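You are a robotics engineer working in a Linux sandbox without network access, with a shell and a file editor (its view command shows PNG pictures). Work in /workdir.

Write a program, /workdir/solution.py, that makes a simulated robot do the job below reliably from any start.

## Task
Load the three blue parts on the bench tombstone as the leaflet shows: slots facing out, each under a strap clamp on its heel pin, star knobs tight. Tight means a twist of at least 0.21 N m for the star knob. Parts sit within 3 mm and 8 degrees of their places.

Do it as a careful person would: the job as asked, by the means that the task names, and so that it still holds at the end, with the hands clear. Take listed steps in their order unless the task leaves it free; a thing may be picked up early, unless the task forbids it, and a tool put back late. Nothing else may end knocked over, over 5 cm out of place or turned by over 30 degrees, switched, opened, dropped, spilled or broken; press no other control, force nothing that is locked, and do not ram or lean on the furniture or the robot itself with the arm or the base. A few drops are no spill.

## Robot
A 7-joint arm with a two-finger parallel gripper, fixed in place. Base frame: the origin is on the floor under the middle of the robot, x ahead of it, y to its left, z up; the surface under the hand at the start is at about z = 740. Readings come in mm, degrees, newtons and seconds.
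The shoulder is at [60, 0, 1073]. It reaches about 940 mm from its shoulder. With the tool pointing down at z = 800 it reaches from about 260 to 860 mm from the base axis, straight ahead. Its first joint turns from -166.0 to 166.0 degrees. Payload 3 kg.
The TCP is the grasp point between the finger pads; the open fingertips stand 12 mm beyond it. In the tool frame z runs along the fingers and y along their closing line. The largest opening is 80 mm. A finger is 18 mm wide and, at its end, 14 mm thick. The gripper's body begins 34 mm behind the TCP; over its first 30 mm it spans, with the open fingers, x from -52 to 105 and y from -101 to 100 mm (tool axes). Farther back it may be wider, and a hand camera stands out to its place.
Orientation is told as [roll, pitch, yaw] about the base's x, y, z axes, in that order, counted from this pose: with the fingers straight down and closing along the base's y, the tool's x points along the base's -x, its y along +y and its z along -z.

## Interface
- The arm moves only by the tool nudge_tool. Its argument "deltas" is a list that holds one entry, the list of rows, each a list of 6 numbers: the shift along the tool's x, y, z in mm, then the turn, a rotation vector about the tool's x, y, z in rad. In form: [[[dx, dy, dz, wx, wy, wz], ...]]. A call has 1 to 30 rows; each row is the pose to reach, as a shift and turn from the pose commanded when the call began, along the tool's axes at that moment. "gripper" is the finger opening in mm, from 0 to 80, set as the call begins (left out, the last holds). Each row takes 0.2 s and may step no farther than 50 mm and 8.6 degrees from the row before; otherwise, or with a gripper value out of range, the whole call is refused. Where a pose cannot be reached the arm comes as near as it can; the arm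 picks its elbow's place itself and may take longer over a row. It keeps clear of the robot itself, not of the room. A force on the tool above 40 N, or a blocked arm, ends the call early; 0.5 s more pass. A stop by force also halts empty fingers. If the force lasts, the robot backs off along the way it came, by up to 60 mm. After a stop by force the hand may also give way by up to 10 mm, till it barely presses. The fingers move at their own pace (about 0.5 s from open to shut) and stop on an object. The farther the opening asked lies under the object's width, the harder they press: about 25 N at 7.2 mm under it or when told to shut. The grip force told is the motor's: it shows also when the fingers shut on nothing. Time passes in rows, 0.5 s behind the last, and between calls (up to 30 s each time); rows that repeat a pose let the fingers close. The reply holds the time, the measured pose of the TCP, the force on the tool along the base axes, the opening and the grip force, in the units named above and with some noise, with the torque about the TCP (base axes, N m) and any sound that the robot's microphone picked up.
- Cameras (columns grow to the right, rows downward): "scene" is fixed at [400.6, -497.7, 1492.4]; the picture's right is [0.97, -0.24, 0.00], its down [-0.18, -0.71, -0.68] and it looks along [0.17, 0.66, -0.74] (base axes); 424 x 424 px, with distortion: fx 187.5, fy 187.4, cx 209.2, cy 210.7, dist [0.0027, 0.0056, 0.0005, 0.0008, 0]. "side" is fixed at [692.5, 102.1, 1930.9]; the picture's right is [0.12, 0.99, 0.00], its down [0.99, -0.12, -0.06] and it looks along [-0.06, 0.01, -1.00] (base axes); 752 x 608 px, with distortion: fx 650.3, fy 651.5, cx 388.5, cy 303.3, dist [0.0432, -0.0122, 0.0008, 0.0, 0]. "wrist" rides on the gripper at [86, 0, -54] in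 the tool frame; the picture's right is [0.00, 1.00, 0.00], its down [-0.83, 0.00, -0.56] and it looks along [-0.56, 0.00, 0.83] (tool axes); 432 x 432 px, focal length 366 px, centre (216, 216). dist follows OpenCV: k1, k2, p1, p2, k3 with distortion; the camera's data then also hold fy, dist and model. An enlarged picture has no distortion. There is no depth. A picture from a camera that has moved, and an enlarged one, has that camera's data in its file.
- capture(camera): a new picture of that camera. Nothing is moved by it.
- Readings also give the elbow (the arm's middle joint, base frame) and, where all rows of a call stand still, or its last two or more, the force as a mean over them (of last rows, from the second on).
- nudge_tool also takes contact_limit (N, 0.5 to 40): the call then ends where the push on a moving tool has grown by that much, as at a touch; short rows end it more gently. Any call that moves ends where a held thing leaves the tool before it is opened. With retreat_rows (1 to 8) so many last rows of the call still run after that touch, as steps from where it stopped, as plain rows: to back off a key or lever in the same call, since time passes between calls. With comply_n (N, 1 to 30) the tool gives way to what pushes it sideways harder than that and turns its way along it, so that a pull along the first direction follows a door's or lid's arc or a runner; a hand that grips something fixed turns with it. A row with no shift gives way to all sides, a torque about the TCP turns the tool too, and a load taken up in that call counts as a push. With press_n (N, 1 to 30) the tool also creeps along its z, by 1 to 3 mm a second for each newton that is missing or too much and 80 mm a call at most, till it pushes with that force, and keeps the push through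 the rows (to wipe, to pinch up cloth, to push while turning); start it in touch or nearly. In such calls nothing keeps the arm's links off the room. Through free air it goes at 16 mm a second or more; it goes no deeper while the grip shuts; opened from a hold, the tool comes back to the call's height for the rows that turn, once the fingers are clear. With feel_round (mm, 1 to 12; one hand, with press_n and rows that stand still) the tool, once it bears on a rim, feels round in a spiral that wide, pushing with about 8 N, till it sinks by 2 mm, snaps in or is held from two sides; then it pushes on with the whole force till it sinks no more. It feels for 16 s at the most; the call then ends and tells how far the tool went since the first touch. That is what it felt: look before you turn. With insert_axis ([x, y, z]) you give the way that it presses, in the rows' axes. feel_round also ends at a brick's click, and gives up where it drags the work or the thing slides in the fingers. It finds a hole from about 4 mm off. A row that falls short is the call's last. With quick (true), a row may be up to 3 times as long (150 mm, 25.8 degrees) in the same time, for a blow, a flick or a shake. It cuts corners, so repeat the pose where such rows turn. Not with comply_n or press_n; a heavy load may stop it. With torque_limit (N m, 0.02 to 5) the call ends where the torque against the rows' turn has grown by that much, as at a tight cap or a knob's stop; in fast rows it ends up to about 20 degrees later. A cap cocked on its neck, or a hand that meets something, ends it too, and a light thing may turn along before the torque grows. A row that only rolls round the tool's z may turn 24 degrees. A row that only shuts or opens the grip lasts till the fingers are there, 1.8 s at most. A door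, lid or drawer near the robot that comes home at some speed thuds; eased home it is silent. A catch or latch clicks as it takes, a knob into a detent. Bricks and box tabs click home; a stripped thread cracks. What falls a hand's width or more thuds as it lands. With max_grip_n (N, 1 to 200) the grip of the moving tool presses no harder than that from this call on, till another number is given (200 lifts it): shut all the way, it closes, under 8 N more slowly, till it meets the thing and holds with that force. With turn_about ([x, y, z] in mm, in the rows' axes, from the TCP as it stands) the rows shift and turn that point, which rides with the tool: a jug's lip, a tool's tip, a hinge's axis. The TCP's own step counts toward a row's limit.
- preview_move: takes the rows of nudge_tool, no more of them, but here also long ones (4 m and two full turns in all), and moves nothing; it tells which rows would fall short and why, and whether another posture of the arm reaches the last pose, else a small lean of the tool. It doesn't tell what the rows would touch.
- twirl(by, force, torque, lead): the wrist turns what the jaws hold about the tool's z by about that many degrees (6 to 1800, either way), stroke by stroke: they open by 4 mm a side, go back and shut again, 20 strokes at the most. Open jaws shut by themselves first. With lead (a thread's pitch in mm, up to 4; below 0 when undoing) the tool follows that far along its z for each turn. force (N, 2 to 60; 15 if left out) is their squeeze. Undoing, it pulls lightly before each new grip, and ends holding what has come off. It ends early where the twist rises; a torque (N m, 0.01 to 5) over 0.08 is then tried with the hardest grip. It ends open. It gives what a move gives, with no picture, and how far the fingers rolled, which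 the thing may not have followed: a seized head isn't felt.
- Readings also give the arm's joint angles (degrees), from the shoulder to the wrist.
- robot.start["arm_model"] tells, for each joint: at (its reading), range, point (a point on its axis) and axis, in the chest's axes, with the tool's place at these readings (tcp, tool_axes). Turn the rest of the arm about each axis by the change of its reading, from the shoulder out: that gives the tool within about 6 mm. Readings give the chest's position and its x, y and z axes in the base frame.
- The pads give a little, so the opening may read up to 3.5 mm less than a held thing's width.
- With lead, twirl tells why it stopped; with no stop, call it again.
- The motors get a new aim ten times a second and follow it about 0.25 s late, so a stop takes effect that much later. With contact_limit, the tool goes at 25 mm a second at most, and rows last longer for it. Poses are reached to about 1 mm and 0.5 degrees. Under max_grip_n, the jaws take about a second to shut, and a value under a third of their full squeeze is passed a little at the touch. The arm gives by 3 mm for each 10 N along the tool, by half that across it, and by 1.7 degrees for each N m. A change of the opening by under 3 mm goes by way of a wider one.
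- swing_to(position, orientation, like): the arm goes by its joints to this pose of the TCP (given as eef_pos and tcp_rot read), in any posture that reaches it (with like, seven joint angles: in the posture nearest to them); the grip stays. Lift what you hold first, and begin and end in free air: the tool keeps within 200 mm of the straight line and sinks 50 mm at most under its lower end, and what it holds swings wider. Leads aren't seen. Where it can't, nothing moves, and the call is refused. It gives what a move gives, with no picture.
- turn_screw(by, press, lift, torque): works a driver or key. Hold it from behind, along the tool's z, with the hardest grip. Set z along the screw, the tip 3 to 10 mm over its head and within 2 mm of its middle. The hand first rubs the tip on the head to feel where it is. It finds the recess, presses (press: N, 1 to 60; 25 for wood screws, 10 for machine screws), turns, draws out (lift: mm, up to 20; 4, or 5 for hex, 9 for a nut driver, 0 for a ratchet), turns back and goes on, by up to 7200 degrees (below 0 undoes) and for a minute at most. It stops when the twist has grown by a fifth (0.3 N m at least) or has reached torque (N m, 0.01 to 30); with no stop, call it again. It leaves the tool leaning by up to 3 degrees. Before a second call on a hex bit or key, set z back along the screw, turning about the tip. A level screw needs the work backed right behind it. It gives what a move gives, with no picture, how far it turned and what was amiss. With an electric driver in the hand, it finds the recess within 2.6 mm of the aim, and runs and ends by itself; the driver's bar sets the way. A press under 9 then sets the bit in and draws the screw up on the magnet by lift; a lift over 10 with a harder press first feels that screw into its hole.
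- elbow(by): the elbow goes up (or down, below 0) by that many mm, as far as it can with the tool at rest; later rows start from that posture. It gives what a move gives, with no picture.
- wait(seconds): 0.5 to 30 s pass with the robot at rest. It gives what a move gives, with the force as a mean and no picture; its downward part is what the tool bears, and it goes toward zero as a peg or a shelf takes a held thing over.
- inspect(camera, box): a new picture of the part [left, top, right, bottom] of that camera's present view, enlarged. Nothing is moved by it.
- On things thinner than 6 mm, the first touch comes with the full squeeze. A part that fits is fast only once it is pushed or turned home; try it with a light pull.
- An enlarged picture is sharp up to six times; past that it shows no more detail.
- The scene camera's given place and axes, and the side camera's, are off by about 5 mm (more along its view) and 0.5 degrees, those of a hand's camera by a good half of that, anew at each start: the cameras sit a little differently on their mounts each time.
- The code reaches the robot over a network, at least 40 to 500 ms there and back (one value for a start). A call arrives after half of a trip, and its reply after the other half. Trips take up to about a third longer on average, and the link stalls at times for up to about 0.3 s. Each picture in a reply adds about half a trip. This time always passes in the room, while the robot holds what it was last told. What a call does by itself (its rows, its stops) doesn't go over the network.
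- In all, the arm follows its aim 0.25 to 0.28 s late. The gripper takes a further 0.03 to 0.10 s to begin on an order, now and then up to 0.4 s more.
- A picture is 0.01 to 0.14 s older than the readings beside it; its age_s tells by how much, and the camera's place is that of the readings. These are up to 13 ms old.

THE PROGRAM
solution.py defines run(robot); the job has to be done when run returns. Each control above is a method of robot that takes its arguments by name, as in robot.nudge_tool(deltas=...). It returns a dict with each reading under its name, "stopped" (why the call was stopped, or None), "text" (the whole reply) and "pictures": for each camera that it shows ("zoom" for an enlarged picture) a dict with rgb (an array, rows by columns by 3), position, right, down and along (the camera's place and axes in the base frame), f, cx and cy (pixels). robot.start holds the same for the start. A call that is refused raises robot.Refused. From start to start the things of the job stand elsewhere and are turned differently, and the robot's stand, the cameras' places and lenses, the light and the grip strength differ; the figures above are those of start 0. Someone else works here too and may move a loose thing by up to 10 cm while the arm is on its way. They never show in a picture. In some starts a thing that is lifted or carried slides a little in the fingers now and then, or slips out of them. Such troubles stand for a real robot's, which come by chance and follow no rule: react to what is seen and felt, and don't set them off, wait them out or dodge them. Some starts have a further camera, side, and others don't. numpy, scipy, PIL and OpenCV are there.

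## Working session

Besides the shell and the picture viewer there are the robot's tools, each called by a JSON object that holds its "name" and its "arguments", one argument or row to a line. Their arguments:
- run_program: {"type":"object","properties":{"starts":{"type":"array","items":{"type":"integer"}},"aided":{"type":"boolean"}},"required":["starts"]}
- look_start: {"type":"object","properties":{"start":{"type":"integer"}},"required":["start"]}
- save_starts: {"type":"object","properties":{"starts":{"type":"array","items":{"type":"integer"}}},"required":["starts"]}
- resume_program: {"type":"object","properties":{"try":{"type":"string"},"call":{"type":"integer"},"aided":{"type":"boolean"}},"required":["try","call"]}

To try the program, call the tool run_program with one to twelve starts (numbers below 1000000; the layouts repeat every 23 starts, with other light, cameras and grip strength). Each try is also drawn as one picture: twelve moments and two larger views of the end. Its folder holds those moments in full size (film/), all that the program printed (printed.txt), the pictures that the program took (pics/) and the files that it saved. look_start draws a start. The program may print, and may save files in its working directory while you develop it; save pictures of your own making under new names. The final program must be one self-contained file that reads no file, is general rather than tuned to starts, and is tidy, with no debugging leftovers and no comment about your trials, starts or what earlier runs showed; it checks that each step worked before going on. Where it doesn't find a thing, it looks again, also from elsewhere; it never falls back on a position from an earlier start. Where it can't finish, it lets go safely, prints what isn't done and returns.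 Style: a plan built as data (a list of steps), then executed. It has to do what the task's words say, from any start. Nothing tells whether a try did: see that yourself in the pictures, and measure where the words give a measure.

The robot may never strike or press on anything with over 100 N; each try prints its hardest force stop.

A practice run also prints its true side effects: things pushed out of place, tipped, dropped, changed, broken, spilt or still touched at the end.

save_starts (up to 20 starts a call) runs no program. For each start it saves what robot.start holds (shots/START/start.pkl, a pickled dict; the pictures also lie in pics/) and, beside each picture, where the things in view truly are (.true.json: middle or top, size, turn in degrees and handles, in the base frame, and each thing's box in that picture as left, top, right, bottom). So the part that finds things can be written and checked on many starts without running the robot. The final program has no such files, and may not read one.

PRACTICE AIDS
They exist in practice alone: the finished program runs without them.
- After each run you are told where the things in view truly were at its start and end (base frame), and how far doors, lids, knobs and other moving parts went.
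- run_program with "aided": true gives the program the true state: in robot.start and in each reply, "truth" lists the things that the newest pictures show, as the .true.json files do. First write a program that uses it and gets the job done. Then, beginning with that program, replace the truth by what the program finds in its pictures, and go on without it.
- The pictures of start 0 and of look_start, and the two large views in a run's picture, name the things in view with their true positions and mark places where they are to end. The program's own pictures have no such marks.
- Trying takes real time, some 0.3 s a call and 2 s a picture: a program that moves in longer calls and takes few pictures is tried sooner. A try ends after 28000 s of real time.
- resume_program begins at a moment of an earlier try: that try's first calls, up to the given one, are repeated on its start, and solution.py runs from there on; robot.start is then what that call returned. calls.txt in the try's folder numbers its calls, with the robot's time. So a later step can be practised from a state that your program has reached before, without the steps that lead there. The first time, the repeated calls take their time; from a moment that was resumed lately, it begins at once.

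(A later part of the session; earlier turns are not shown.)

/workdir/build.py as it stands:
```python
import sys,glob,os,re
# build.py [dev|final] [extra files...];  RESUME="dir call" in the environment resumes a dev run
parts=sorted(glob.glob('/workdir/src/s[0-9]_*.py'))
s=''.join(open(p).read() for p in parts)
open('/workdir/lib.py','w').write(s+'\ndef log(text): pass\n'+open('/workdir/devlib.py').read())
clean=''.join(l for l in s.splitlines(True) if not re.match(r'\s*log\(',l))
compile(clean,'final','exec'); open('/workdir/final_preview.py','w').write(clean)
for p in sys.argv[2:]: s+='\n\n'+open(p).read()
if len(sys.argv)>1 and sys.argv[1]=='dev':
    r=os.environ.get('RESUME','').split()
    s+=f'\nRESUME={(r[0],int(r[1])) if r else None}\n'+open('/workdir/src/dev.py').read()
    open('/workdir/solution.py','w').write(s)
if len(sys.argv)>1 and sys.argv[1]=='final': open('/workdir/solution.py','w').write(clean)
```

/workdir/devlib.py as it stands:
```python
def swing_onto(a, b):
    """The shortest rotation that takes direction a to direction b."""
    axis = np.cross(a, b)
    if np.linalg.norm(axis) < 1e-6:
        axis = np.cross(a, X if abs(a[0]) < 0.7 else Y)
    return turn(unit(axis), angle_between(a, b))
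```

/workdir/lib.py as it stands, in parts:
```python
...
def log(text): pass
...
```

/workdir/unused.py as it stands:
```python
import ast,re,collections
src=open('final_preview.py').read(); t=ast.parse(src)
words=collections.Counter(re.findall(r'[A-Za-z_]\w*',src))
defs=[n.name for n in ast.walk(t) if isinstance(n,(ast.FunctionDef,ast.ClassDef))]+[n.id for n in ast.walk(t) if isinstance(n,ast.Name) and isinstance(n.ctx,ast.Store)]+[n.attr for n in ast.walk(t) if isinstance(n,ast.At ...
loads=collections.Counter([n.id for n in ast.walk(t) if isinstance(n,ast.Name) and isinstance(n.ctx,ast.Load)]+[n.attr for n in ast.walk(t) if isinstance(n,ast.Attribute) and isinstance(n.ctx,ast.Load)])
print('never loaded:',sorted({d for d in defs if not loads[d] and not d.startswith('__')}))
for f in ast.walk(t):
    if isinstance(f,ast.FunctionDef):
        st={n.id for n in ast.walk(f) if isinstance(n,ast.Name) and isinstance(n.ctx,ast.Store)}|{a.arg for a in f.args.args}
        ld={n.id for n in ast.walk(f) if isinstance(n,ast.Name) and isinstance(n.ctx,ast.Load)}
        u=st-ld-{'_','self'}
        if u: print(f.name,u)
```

{"name": "run_program", "arguments": {
  "starts": [0,1,2,5,8,9,12,15,16,18,19,20]
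}}

```text
start 0: the program ran to its end; ended at 677 s after 352 calls; force stops 0; side effects: none; picture: runs/041_start0/film.png
truly, at the start (base frame, mm): blue part middle [780.0, 286.0, 792.0], turned -103.0 degrees; heel pin middle [759.0, -91.0, 757.0], turned -56.0 degrees; strap clamp middle [505.0, 1.0, 748.0], turned 7.0 degrees; blue part middle [611.0, 483.0, 792.0], turned -86.0 degrees; heel pin middle [541.0, -400.0, 757.0], turned 15.0 degrees; strap clamp middle [404.0, -79.0, 748.0], turned -110.0 degrees; blue part middle [658.0, 397.0, 804.0], turned 86.0 degrees; heel pin middle [724.0, -172.0, 757.0], turned 29.0 degrees; strap clamp middle [755.0, -279.0, 748.0], turned 22.0 degrees; star knob middle [820.0, -163.0, 750.0], turned -80.0 degrees; star knob middle [831.0, -280.0, 750.0], turned -17.0 degrees; star knob middle [448.0, -176.0, 750.0], turned -90.0 degrees
truly, at the end (base frame, mm): blue part middle [635.0, 200.0, 850.0], turned -90.0 degrees; heel pin middle [696.0, 200.0, 889.0], turned -4.0 degrees; strap clamp middle [505.0, 1.0, 748.0], turned 7.0 degrees; blue part middle [636.0, 20.0, 850.0], turned 90.0 degrees; heel pin middle [880.0, 189.0, 749.0], turned -130.0 degrees; strap clamp middle [404.0, -79.0, 748.0], turned -110.0 degrees; blue part middle [636.0, 110.0, 850.0], turned -90.0 degrees; heel pin middle [696.0, 110.0, 889.0], turned 74.0 degrees; strap clamp middle [755.0, -279.0, 748.0], turned 22.0 degrees; star knob middle [820.0, -163.0, 750.0], turned -80.0 degrees; star knob middle [831.0, -280.0, 750.0], turned -17.0 degrees; star knob middle [448.0, -176.0, 750.0], turned -90.0 degrees; leaflet middle [1005.0, -84.0, 873.0], turned -92.0 degrees
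2 test drops; stuck at load heel pin at the right station

start 1: the program ran to its end; ended at 974 s after 457 calls; force stops 0; side effects: none; picture: runs/041_start1/film.png
truly, at the start (base frame, mm): blue part middle [879.0, 345.0, 792.0], turned 102.0 degrees; heel pin middle [850.0, -321.0, 757.0], turned 117.0 degrees; strap clamp middle [490.0, -83.0, 748.0], turned 6.0 degrees; blue part middle [616.0, 387.0, 804.0], turned -31.0 degrees; heel pin middle [600.0, -103.0, 757.0], turned -148.0 degrees; strap clamp middle [753.0, -315.0, 748.0], turned 7.0 degrees; blue part middle [707.0, 449.0, 804.0], turned 122.0 degrees; heel pin middle [539.0, 29.0, 757.0], turned -158.0 degrees; strap clamp middle [648.0, -216.0, 748.0], turned -116.0 degrees; star knob middle [744.0, -229.0, 750.0], turned -24.0 degrees; star knob middle [816.0, 96.0, 750.0], turned -130.0 degrees; star knob middle [567.0, -346.0, 750.0], turned -49.0 degrees
truly, at the end (base frame, mm): blue part middle [686.0, 20.0, 850.0], turned -91.0 degrees; heel pin middle [882.0, -27.0, 749.0], turned 170.0 degrees; strap clamp middle [490.0, -83.0, 748.0], turned 6.0 degrees; blue part middle [686.0, 110.0, 850.0], turned -90.0 degrees; heel pin middle [746.0, 200.0, 889.0], turned 14.0 degrees; strap clamp middle [753.0, -315.0, 748.0], turned 7.0 degrees; blue part middle [685.0, 200.0, 850.0], turned -90.0 degrees; heel pin middle [746.0, 110.0, 889.0], turned 87.0 degrees; strap clamp middle [648.0, -216.0, 748.0], turned -116.0 degrees; star knob middle [744.0, -229.0, 750.0], turned -24.0 degrees; star knob middle [461.0, 290.0, 750.0], turned 91.0 degrees; star knob middle [567.0, -346.0, 750.0], turned -49.0 degrees; leaflet middle [1005.0, -30.0, 873.0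], turned -88.0 degrees
3 test drops; stuck at load heel pin at the right station

start 2: the program ran to its end; ended at 2128 s after 1078 calls; force stops 0; side effects: ts clamp0 was dropped, not set down; ts part1 was dropped, not set down; ts part0 was dropped, not set down; picture: runs/041_start2/film.png
truly, at the start (base frame, mm): blue part middle [726.0, -373.0, 792.0], turned 159.0 degrees; heel pin middle [481.0, -161.0, 757.0], turned 31.0 degrees; strap clamp middle [199.0, -617.0, 748.0], turned -85.0 degrees; blue part middle [732.0, -177.0, 792.0], turned -44.0 degrees; heel pin middle [424.0, -718.0, 757.0], turned 101.0 degrees; strap clamp middle [175.0, -497.0, 748.0], turned 52.0 degrees; blue part middle [775.0, -235.0, 792.0], turned 122.0 degrees; heel pin middle [663.0, -355.0, 757.0], turned 97.0 degrees; strap clamp middle [338.0, -619.0, 748.0], turned -145.0 degrees; star knob middle [249.0, -677.0, 750.0], turned -38.0 degrees; star knob middle [463.0, -609.0, 750.0], turned -69.0 degrees; star knob middle [614.0, -420.0, 750.0], turned 38.0 degrees
truly, at the end (base frame, mm): blue part middle [591.0, -237.0, 850.0], turned 45.0 degrees; heel pin middle [633.0, -280.0, 889.0], turned -126.0 degrees; strap clamp middle [511.0, -641.0, 748.0], turned -120.0 degrees; blue part middle [463.0, -365.0, 850.0], turned -135.0 degrees; heel pin middle [506.0, -408.0, 889.0], turned 56.0 degrees; strap clamp middle [550.0, -324.0, 910.0], turned -135.0 degrees; blue part middle [527.0, -301.0, 850.0], turned -135.0 degrees; heel pin middle [570.0, -344.0, 889.0], turned 78.0 degrees; strap clamp middle [613.0, -260.0, 910.0], turned -135.0 degrees; star knob middle [249.0, -677.0, 750.0], turned -38.0 degrees; star knob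 middle [454.0, -598.0, 753.0], turned 173.0 degrees; star knob middle [614.0, -420.0, 750.0], turned 38.0 degrees; leaflet middle [634.0, -717.0, 873.0], turned -133.0 degrees
8 test drops; stuck at load strap clamp at the right station

start 5: the program ran to its end; ended at 2581 s after 1111 calls; force stops 0; side effects: ts knob1 on the floor; ts clamp1 was dropped, not set down; ts part0 was dropped, not set down; ts part1 was dropped, not set down; picture: runs/041_start5/film.png
truly, at the start (base frame, mm): blue part middle [504.0, 333.0, 792.0], turned -63.0 degrees; heel pin middle [628.0, -245.0, 757.0], turned 104.0 degrees; strap clamp middle [709.0, -472.0, 748.0], turned -24.0 degrees; blue part middle [534.0, 122.0, 792.0], turned -47.0 degrees; heel pin middle [692.0, -138.0, 757.0], turned -175.0 degrees; strap clamp middle [658.0, -298.0, 748.0], turned 105.0 degrees; blue part middle [582.0, 300.0, 792.0], turned -179.0 degrees; heel pin middle [735.0, -275.0, 757.0], turned -7.0 degrees; strap clamp middle [790.0, -75.0, 748.0], turned 163.0 degrees; star knob middle [407.0, -170.0, 750.0], turned -55.0 degrees; star knob middle [627.0, -425.0, 750.0], turned -12.0 degrees; star knob middle [772.0, -164.0, 750.0], turned -6.0 degrees
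truly, at the end (base frame, mm): blue part middle [636.0, 150.0, 850.0], turned -90.0 degrees; heel pin middle [696.0, 60.0, 889.0], turned 116.0 degrees; strap clamp middle [667.0, 150.0, 910.0], turned -90.0 degrees; blue part middle [636.0, -30.0, 850.0], turned -90.0 degrees; heel pin middle [696.0, -30.0, 889.0], turned -45.0 degrees; strap clamp middle [667.0, 60.0, 910.0], turned -90.0 degrees; blue part middle [635.0, 60.0, 850.0], turned -90.0 degrees; heel pin middle [696.0, 150.0, 889.0], turned -32.0 degrees; strap clamp middle [667.0, -30.0, 910.0], turned -90.0 degrees; star knob middle [1029.0, 127.0, 751.0], turned 136.0 degrees; star knob middle [329.0, -823.0, 16.0], turned 127.0 degrees; star knob middle [666.0, 60.0, 936.0], turned -40.0 degrees
6 test drops; stuck at load star knob at the left station

start 8: the program ran to its end; ended at 2421 s after 1110 calls; force stops 0; side effects: ts knob2 on the floor; picture: runs/041_start8/film.png
truly, at the start (base frame, mm): blue part middle [727.0, -120.0, 792.0], turned 38.0 degrees; heel pin middle [795.0, -344.0, 757.0], turned -93.0 degrees; strap clamp middle [541.0, -584.0, 748.0], turned 57.0 degrees; blue part middle [862.0, -37.0, 792.0], turned -71.0 degrees; heel pin middle [580.0, -552.0, 757.0], turned -65.0 degrees; strap clamp middle [359.0, -582.0, 748.0], turned 38.0 degrees; blue part middle [730.0, -7.0, 792.0], turned -48.0 degrees; heel pin middle [749.0, -370.0, 757.0], turned 53.0 degrees; strap clamp middle [358.0, -464.0, 748.0], turned 175.0 degrees; star knob middle [682.0, -458.0, 750.0], turned 94.0 degrees; star knob middle [322.0, -718.0, 750.0], turned 101.0 degrees; star knob middle [336.0, -347.0, 750.0], turned -76.0 degrees
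truly, at the end (base frame, mm): blue part middle [534.0, -364.0, 850.0], turned -135.0 degrees; heel pin middle [641.0, -344.0, 889.0], turned 131.0 degrees; strap clamp middle [557.0, -387.0, 910.0], turned -135.0 degrees; blue part middle [598.0, -301.0, 850.0], turned -135.0 degrees; heel pin middle [704.0, -279.0, 889.0], turned 123.0 degrees; strap clamp middle [621.0, -323.0, 910.0], turned -135.0 degrees; blue part middle [662.0, -237.0, 850.0], turned -135.0 degrees; heel pin middle [577.0, -407.0, 889.0], turned 41.0 degrees; strap clamp middle [683.0, -259.0, 910.0], turned -135.0 degrees; star knob middle [683.0, -259.0, 936.0], turned -25.0 degrees; star knob middle [620.0, -322.0, 936.0], turned 155.0 degrees; star knob middle [2421.0, -2258.0, 16.0], turned 25.0 degrees
6 test drops; stuck at load star knob at the right station

start 9: the program ran to its end; ended at 2179 s after 986 calls; force stops 0; side effects: none; picture: runs/041_start9/film.png
truly, at the start (base frame, mm): blue part middle [776.0, 348.0, 792.0], turned 127.0 degrees; heel pin middle [750.0, -520.0, 757.0], turned -50.0 degrees; strap clamp middle [470.0, -236.0, 748.0], turned 34.0 degrees; blue part middle [481.0, 98.0, 792.0], turned -155.0 degrees; heel pin middle [626.0, -255.0, 757.0], turned -108.0 degrees; strap clamp middle [481.0, -529.0, 748.0], turned -27.0 degrees; blue part middle [558.0, 279.0, 804.0], turned -49.0 degrees; heel pin middle [795.0, 142.0, 757.0], turned 31.0 degrees; strap clamp middle [539.0, -330.0, 748.0], turned 95.0 degrees; star knob middle [734.0, -211.0, 750.0], turned 139.0 degrees; star knob middle [730.0, -97.0, 750.0], turned -127.0 degrees; star knob middle [674.0, -317.0, 750.0], turned -67.0 degrees
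truly, at the end (base frame, mm): blue part middle [585.0, 100.0, 850.0], turned -90.0 degrees; heel pin middle [646.0, 100.0, 889.0], turned 158.0 degrees; strap clamp middle [616.0, 9.0, 910.0], turned -90.0 degrees; blue part middle [585.0, 10.0, 850.0], turned -90.0 degrees; heel pin middle [646.0, 10.0, 889.0], turned 159.0 degrees; strap clamp middle [628.0, -215.0, 772.0], turned 19.0 degrees; blue part middle [586.0, -80.0, 850.0], turned -90.0 degrees; heel pin middle [646.0, -80.0, 889.0], turned 161.0 degrees; strap clamp middle [616.0, 100.0, 910.0], turned -90.0 degrees; star knob middle [734.0, -211.0, 750.0], turned 139.0 degrees; star knob middle [735.0, -121.0, 750.0], turned -127.0 degrees; star knob middle [674.0, -317.0, 750.0], turned -67.0 degrees
5 test drops; stuck at load strap clamp at the right station

start 12: the program ran to its end; ended at 1555 s after 683 calls; force stops 0; side effects: ts heel2 on the floor; picture: runs/041_start12/film.png
truly, at the start (base frame, mm): blue part middle [663.0, -281.0, 792.0], turned 143.0 degrees; heel pin middle [412.0, -278.0, 749.0], turned 18.0 degrees; strap clamp middle [220.0, -687.0, 748.0], turned 131.0 degrees; blue part middle [565.0, -145.0, 792.0], turned 6.0 degrees; heel pin middle [97.0, -765.0, 757.0], turned -166.0 degrees; strap clamp middle [319.0, -292.0, 748.0], turned 167.0 degrees; blue part middle [811.0, -281.0, 804.0], turned -92.0 degrees; heel pin middle [207.0, -593.0, 757.0], turned 147.0 degrees; strap clamp middle [537.0, -578.0, 748.0], turned 105.0 degrees; star knob middle [329.0, -812.0, 750.0], turned -141.0 degrees; star knob middle [174.0, -767.0, 750.0], turned 127.0 degrees; star knob middle [335.0, -647.0, 750.0], turned -159.0 degrees
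truly, at the end (base frame, mm): blue part middle [428.0, -471.0, 850.0], turned -135.0 degrees; heel pin middle [598.0, -386.0, 889.0], turned -74.0 degrees; strap clamp middle [220.0, -687.0, 748.0], turned 131.0 degrees; blue part middle [556.0, -343.0, 850.0], turned -135.0 degrees; heel pin middle [535.0, -450.0, 889.0], turned 151.0 degrees; strap clamp middle [319.0, -292.0, 748.0], turned 167.0 degrees; blue part middle [492.0, -407.0, 850.0], turned -135.0 degrees; heel pin middle [-353.0, -1078.0, 9.0], turned 8.0 degrees; strap clamp middle [516.0, -616.0, 748.0], turned 67.0 degrees; star knob middle [329.0, -812.0, 750.0], turned -141.0 degrees; star knob middle [174.0, -767.0, 750.0], turned 127.0 degrees; star knob middle [335.0, -647.0, 750.0], turned -159.0 degrees
3 test drops; stuck at load heel pin at the right station

start 15: the program ran to its end; ended at 1076 s after 513 calls; force stops 0; side effects: none; picture: runs/041_start15/film.png
truly, at the start (base frame, mm): blue part middle [708.0, 387.0, 804.0], turned -134.0 degrees; heel pin middle [865.0, -81.0, 757.0], turned 60.0 degrees; strap clamp middle [644.0, -223.0, 748.0], turned -12.0 degrees; blue part middle [638.0, 399.0, 804.0], turned -125.0 degrees; heel pin middle [820.0, 112.0, 757.0], turned 116.0 degrees; strap clamp middle [726.0, -219.0, 748.0], turned 66.0 degrees; blue part middle [813.0, 184.0, 792.0], turned -112.0 degrees; heel pin middle [628.0, -151.0, 757.0], turned -124.0 degrees; strap clamp middle [783.0, -347.0, 748.0], turned -105.0 degrees; star knob middle [539.0, 72.0, 750.0], turned -35.0 degrees; star knob middle [505.0, -274.0, 750.0], turned -146.0 degrees; star knob middle [731.0, -407.0, 750.0], turned -87.0 degrees
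truly, at the end (base frame, mm): blue part middle [636.0, 20.0, 850.0], turned 90.0 degrees; heel pin middle [1046.0, 58.0, 749.0], turned 89.0 degrees; strap clamp middle [644.0, -223.0, 748.0], turned -12.0 degrees; blue part middle [635.0, 110.0, 850.0], turned -90.0 degrees; heel pin middle [696.0, 110.0, 889.0], turned -32.0 degrees; strap clamp middle [726.0, -219.0, 748.0], turned 66.0 degrees; blue part middle [636.0, 200.0, 850.0], turned -90.0 degrees; heel pin middle [696.0, 200.0, 889.0], turned -86.0 degrees; strap clamp middle [783.0, -347.0, 748.0], turned -105.0 degrees; star knob middle [539.0, 72.0, 750.0], turned -35.0 degrees; star knob middle [505.0, -274.0, 750.0], turned -146.0 degrees; star knob middle [731.0, -407.0, 750.0], turned -87.0 degrees
3 test drops; stuck at load heel pin at the right station

start 16: the program ran to its end; ended at 1242 s after 564 calls; force stops 0; side effects: none; picture: runs/041_start16/film.png
truly, at the start (base frame, mm): blue part middle [671.0, 406.0, 804.0], turned -66.0 degrees; heel pin middle [703.0, -211.0, 757.0], turned -83.0 degrees; strap clamp middle [419.0, -151.0, 748.0], turned -46.0 degrees; blue part middle [781.0, 310.0, 792.0], turned 135.0 degrees; heel pin middle [722.0, 18.0, 757.0], turned -178.0 degrees; strap clamp middle [730.0, -390.0, 748.0], turned -98.0 degrees; blue part middle [794.0, 122.0, 792.0], turned 125.0 degrees; heel pin middle [698.0, -270.0, 757.0], turned -149.0 degrees; strap clamp middle [533.0, -213.0, 748.0], turned -153.0 degrees; star knob middle [472.0, 70.0, 750.0], turned -135.0 degrees; star knob middle [596.0, -365.0, 750.0], turned -11.0 degrees; star knob middle [470.0, -393.0, 750.0], turned -165.0 degrees
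truly, at the end (base frame, mm): blue part middle [585.0, 110.0, 850.0], turned -89.0 degrees; heel pin middle [1007.0, 176.0, 757.0], turned -136.0 degrees; strap clamp middle [419.0, -151.0, 748.0], turned -46.0 degrees; blue part middle [586.0, 200.0, 850.0], turned -89.0 degrees; heel pin middle [646.0, 200.0, 889.0], turned -14.0 degrees; strap clamp middle [730.0, -390.0, 748.0], turned -98.0 degrees; blue part middle [585.0, 20.0, 850.0], turned -90.0 degrees; strap clamp middle [533.0, -213.0, 748.0], turned -153.0 degrees; star knob middle [440.0, -94.0, 751.0], turned 24.0 degrees; star knob middle [596.0, -365.0, 750.0], turned -11.0 degrees; star knob middle [470.0, -393.0, 750.0], turned -165.0 degrees
3 test drops; stuck at load heel pin at the right station

start 18: the program ran to its end; ended at 2027 s after 896 calls; force stops 0; side effects: none; picture: runs/041_start18/film.png
truly, at the start (base frame, mm): blue part middle [656.0, 274.0, 792.0], turned -152.0 degrees; heel pin middle [722.0, -123.0, 757.0], turned -52.0 degrees; strap clamp middle [682.0, -241.0, 748.0], turned -7.0 degrees; blue part middle [756.0, 295.0, 792.0], turned 12.0 degrees; heel pin middle [431.0, 128.0, 757.0], turned -6.0 degrees; strap clamp middle [385.0, -86.0, 748.0], turned -15.0 degrees; blue part middle [675.0, 450.0, 792.0], turned -9.0 degrees; heel pin middle [536.0, -227.0, 757.0], turned -9.0 degrees; strap clamp middle [688.0, -466.0, 748.0], turned 90.0 degrees; star knob middle [560.0, -346.0, 750.0], turned -21.0 degrees; star knob middle [456.0, -83.0, 750.0], turned -31.0 degrees; star knob middle [636.0, -403.0, 750.0], turned 122.0 degrees
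truly, at the end (base frame, mm): blue part middle [585.0, 60.0, 850.0], turned -90.0 degrees; heel pin middle [646.0, -30.0, 889.0], turned 29.0 degrees; strap clamp middle [616.0, 60.0, 910.0], turned -90.0 degrees; blue part middle [586.0, -30.0, 850.0], turned -90.0 degrees; heel pin middle [646.0, 150.0, 889.0], turned -107.0 degrees; strap clamp middle [617.0, 150.0, 910.0], turned -89.0 degrees; blue part middle [586.0, 150.0, 850.0], turned -90.0 degrees; heel pin middle [646.0, 60.0, 889.0], turned 99.0 degrees; strap clamp middle [783.0, -54.0, 748.0], turned 90.0 degrees; star knob middle [560.0, -346.0, 750.0], turned -21.0 degrees; star knob middle [456.0, -83.0, 750.0], turned -31.0 degrees; star knob middle [636.0, -403.0, 750.0], turned 122.0 degrees; leaflet middle [925.0, -134.0, 873.0], turned -90.0 degrees
5 test drops; stuck at load strap clamp at the right station

start 19: the program ran to its end; ended at 1406 s after 696 calls; force stops 0; side effects: none; picture: runs/041_start19/film.png
truly, at the start (base frame, mm): blue part middle [757.0, 314.0, 792.0], turned -79.0 degrees; heel pin middle [496.0, 18.0, 757.0], turned -104.0 degrees; strap clamp middle [793.0, -50.0, 748.0], turned -94.0 degrees; blue part middle [674.0, 328.0, 792.0], turned -142.0 degrees; heel pin middle [795.0, -106.0, 757.0], turned 32.0 degrees; strap clamp middle [752.0, -409.0, 748.0], turned 62.0 degrees; blue part middle [680.0, 505.0, 792.0], turned -173.0 degrees; heel pin middle [547.0, -136.0, 757.0], turned 156.0 degrees; strap clamp middle [522.0, -72.0, 748.0], turned 58.0 degrees; star knob middle [783.0, -152.0, 750.0], turned -175.0 degrees; star knob middle [795.0, 160.0, 750.0], turned 101.0 degrees; star knob middle [451.0, -204.0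, 750.0], turned 7.0 degrees
truly, at the end (base frame, mm): blue part middle [635.0, 20.0, 850.0], turned -91.0 degrees; heel pin middle [696.0, 200.0, 889.0], turned -130.0 degrees; strap clamp middle [793.0, -50.0, 748.0], turned -94.0 degrees; blue part middle [635.0, 110.0, 850.0], turned -91.0 degrees; heel pin middle [696.0, 110.0, 889.0], turned 135.0 degrees; strap clamp middle [752.0, -409.0, 748.0], turned 62.0 degrees; blue part middle [635.0, 200.0, 850.0], turned -89.0 degrees; heel pin middle [944.0, 244.0, 749.0], turned 134.0 degrees; strap clamp middle [522.0, -72.0, 748.0], turned 58.0 degrees; star knob middle [783.0, -152.0, 750.0], turned -175.0 degrees; star knob middle [410.0, 329.0, 750.0], turned -59.0 degrees; star knob middle [451.0, -204.0, 750.0], turned 7.0 degrees; leaflet middle [993.0, -65.0, 873.0], turned -88.0 degrees
5 test drops; stuck at load heel pin at the right station

start 20: the program ran to its end; ended at 3123 s after 1452 calls; force stops 0; side effects: none; picture: runs/041_start20/film.png
truly, at the start (base frame, mm): blue part middle [702.0, 332.0, 792.0], turned -178.0 degrees; heel pin middle [462.0, -201.0, 757.0], turned -43.0 degrees; strap clamp middle [802.0, -3.0, 748.0], turned 78.0 degrees; blue part middle [626.0, 506.0, 792.0], turned 165.0 degrees; heel pin middle [515.0, 224.0, 757.0], turned -34.0 degrees; strap clamp middle [697.0, -243.0, 748.0], turned 12.0 degrees; blue part middle [534.0, 288.0, 792.0], turned -109.0 degrees; heel pin middle [779.0, -236.0, 757.0], turned 25.0 degrees; strap clamp middle [807.0, -106.0, 748.0], turned -132.0 degrees; star knob middle [606.0, -230.0, 750.0], turned 97.0 degrees; star knob middle [646.0, -335.0, 750.0], turned -140.0 degrees; star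 knob middle [798.0, -340.0, 750.0], turned -1.0 degrees
truly, at the end (base frame, mm): blue part middle [635.0, 200.0, 850.0], turned -90.0 degrees; heel pin middle [696.0, 200.0, 889.0], turned 44.0 degrees; strap clamp middle [935.0, 173.0, 748.0], turned -161.0 degrees; blue part middle [636.0, 110.0, 850.0], turned -90.0 degrees; heel pin middle [696.0, 20.0, 889.0], turned 152.0 degrees; strap clamp middle [858.0, 4.0, 748.0], turned -145.0 degrees; blue part middle [636.0, 20.0, 850.0], turned 90.0 degrees; heel pin middle [696.0, 110.0, 889.0], turned 62.0 degrees; strap clamp middle [667.0, 109.0, 910.0], turned -90.0 degrees; star knob middle [606.0, -230.0, 750.0], turned 97.0 degrees; star knob middle [646.0, -335.0, 750.0], turned -140.0 degrees; star knob middle [798.0, -340.0, 750.0], turned -1.0 degrees
4 test drops; stuck at load strap clamp at the left station
```

```bash
cd /workdir && export OMP_NUM_THREADS=1 OPENBLAS_NUM_THREADS=1 && python3 build.py final && grep -c "log(" solution.py
for n in 0 1 2 9 18 20; do echo "== $n"; grep -v "^ *\[call\|firm\|slid\|entry\|gripped" runs/041_start$n/log.txt | tac | sed '/TEST DROP/q' | tac | grep "TEST\|!!\|dragging\| at \[\|staging" | sed 's/load .* station: //' | cut -c1-110 | uniq -c | head -16; done
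```

```text
4
== 0
      1   TEST DROP heel pin at [  65. -128.  215.]
      1 !! test drop
      1   heel pin at [759.6 -91.5 757. ] cost 1.2 lean 7 grasp [ 0.9  0.  31.9]
     12 !! the heel pin cannot be reached
      1 !! 2 test drops; stuck at load heel pin at the right station
== 1
      1   TEST DROP heel pin at [ 49. -90. 245.]
      1 !! test drop
      1   dragging heel pin by [-13. -74.   0.]
     11 !! the heel pin cannot be reached
      1 !! 3 test drops; stuck at load heel pin at the right station
== 2
      1   TEST DROP strap clamp at [ 17. -91. 231.]
      1 !! test drop
      3 !! no strap clamp is to be seen
      1 !! 8 test drops; stuck at load strap clamp at the right station
== 9
      1   TEST DROP strap clamp at [  51. -195.  230.]
      1 !! test drop
      1   strap clamp at [ 538.9 -330.1  748. ] cost 0.8 lean 0 grasp [ 2.   0.  14.5]
      3 !! no strap clamp is to be seen
      1 !! 5 test drops; stuck at load strap clamp at the right station
== 18
      1   TEST DROP strap clamp at [ 61. -57. 224.]
      1 !! test drop
      1   strap clamp at [ 681.7 -240.9  748. ] cost 0.8 lean 0 grasp [ 2.   0.  14.5]
      1   strap clamp at [384.9 -86.3 748. ] cost 1.0 lean 8 grasp [ 1.2  0.  14.4]
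      3 !! no strap clamp is to be seen
      1 !! 5 test drops; stuck at load strap clamp at the right station
== 20
      1   TEST DROP strap clamp at [ 60.  68. 232.]
      1 !! test drop
     11 !! the strap clamp cannot be reached
      1 !! 4 test drops; stuck at load strap clamp at the left station
```

```bash
cd /workdir && ls && python3 build.py final && wc -l solution.py && grep -n "log(" solution.py; python3 unused.py; awk 'length>120' solution.py; diff -r src src_040 && echo same
```

```text
P0.pkl
ba0.py
ba1.py
base.py
benches.pkl
build.py
devlib.py
ds.py
final_preview.py
ih.py
leaflets.pkl
lg.sh
lib.py
m1.py
m2.py
mont.py
p_probe.py
p_survey.py
pics
rec.py
replay.py
runs
shots
solution.py
src
src_026
src_029
src_031
src_032
src_033
src_035
src_038
src_040
st.py
start0
sub.py
t1.py
t10.py
t11.py
t12.py
t13.py
t14.py
t15.py
t16.py
t17.py
t18.py
t19.py
t2.py
t20.py
t21.py
t22.py
t23.py
t24.py
t25.py
t26.py
t27.py
t28.py
t3.py
t30.py
t31.py
t32.py
t33.py
t34.py
t35.py
t36.py
t37.py
t38.py
t39.py
t4.py
t40.py
t41.py
t42.py
t43.py
t44.py
t45.py
t46.py
t47.py
t48.py
t49.py
t5.py
t50.py
t51.py
t52.py
t53.py
t54.py
t55.py
t56.py
t57.py
t58.py
t59.py
t6.py
t60.py
t61.py
t62.py
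t63.py
t64.py
t7.py
t8.py
t9.py
tools.py
unused.py
v
x1.py
x2.py
x3.py
x4.py
1997 solution.py
469:            miss += 0.6 * np.diff(np.log(self.sample(self.brightness(), sides)), axis=0)[0]
800:    miss, height = view.edges(-np.log(view.brightness()), pixels[seen], normals[seen], reach)
864:                shade = np.log(view.sample(view.brightness(), pixels))
866:                slotted = np.clip(np.log(np.median(detail[seen]) / 0.015), -1, 1)
never loaded: ['_', 'run', 'withdraw']
same
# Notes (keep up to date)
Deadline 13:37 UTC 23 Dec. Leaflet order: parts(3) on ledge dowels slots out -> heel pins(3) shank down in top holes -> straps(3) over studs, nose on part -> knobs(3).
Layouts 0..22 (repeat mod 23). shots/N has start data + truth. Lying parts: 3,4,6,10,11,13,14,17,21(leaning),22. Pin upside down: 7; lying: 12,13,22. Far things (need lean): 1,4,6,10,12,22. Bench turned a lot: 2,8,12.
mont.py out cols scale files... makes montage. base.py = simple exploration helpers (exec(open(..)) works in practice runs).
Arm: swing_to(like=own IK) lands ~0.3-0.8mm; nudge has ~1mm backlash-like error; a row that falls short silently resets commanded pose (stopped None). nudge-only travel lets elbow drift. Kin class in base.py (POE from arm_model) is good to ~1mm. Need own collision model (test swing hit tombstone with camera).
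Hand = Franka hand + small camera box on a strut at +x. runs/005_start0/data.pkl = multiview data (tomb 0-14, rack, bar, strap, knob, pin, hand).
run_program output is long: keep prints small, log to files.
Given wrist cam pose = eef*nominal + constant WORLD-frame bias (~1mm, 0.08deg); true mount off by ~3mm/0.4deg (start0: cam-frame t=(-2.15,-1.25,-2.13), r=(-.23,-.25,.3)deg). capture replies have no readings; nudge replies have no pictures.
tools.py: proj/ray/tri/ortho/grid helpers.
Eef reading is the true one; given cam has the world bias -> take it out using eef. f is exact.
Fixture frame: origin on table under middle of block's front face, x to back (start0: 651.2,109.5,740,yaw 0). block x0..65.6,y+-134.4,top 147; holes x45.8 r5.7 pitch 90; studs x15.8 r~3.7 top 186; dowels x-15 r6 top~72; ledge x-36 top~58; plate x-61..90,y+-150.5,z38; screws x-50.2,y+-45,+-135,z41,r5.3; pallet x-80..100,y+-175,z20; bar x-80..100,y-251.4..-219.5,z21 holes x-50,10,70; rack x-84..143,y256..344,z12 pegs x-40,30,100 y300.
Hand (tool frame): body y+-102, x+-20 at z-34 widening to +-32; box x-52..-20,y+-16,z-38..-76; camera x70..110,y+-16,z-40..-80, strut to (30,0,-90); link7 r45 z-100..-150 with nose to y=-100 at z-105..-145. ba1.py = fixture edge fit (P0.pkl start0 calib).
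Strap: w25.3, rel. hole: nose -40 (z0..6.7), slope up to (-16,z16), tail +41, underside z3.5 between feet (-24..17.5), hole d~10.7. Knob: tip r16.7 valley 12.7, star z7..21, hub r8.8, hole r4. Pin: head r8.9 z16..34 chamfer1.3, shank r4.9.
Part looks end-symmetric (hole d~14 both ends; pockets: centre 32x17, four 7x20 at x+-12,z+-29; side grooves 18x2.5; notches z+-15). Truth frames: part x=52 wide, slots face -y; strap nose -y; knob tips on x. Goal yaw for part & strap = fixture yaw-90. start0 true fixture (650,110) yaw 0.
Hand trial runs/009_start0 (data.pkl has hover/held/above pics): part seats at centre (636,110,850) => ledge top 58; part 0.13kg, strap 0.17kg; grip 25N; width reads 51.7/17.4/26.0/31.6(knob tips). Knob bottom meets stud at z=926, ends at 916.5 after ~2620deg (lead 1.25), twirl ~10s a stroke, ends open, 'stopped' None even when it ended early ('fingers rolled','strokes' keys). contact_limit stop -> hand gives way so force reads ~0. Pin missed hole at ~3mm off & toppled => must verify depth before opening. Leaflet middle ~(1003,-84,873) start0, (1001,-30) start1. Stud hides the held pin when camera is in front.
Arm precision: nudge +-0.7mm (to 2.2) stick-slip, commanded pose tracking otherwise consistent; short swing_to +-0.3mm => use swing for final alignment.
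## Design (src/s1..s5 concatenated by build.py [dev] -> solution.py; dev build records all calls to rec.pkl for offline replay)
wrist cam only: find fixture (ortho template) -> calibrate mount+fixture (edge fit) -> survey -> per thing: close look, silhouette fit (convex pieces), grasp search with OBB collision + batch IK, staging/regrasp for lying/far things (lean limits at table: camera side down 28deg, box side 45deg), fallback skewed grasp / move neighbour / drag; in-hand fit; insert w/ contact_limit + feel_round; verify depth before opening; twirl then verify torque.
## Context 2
Rack, bar, table (x -380..440, y+-615) ARE fixed in the bench frame; only the leaflet varies (foot x 195..260, yaw +-10). Survey dataset for all 23 layouts: runs/011-015 (ds.py: rundir(n), views(dir), truth(n); benches.pkl = (bench, cam correction)); last 13 views = 5 calib + 8 overhead. Bench fit good to 0.3mm; accept guess if single-view fit share>0.6. Start tool pose varies (z>=1069, rot 0).
```

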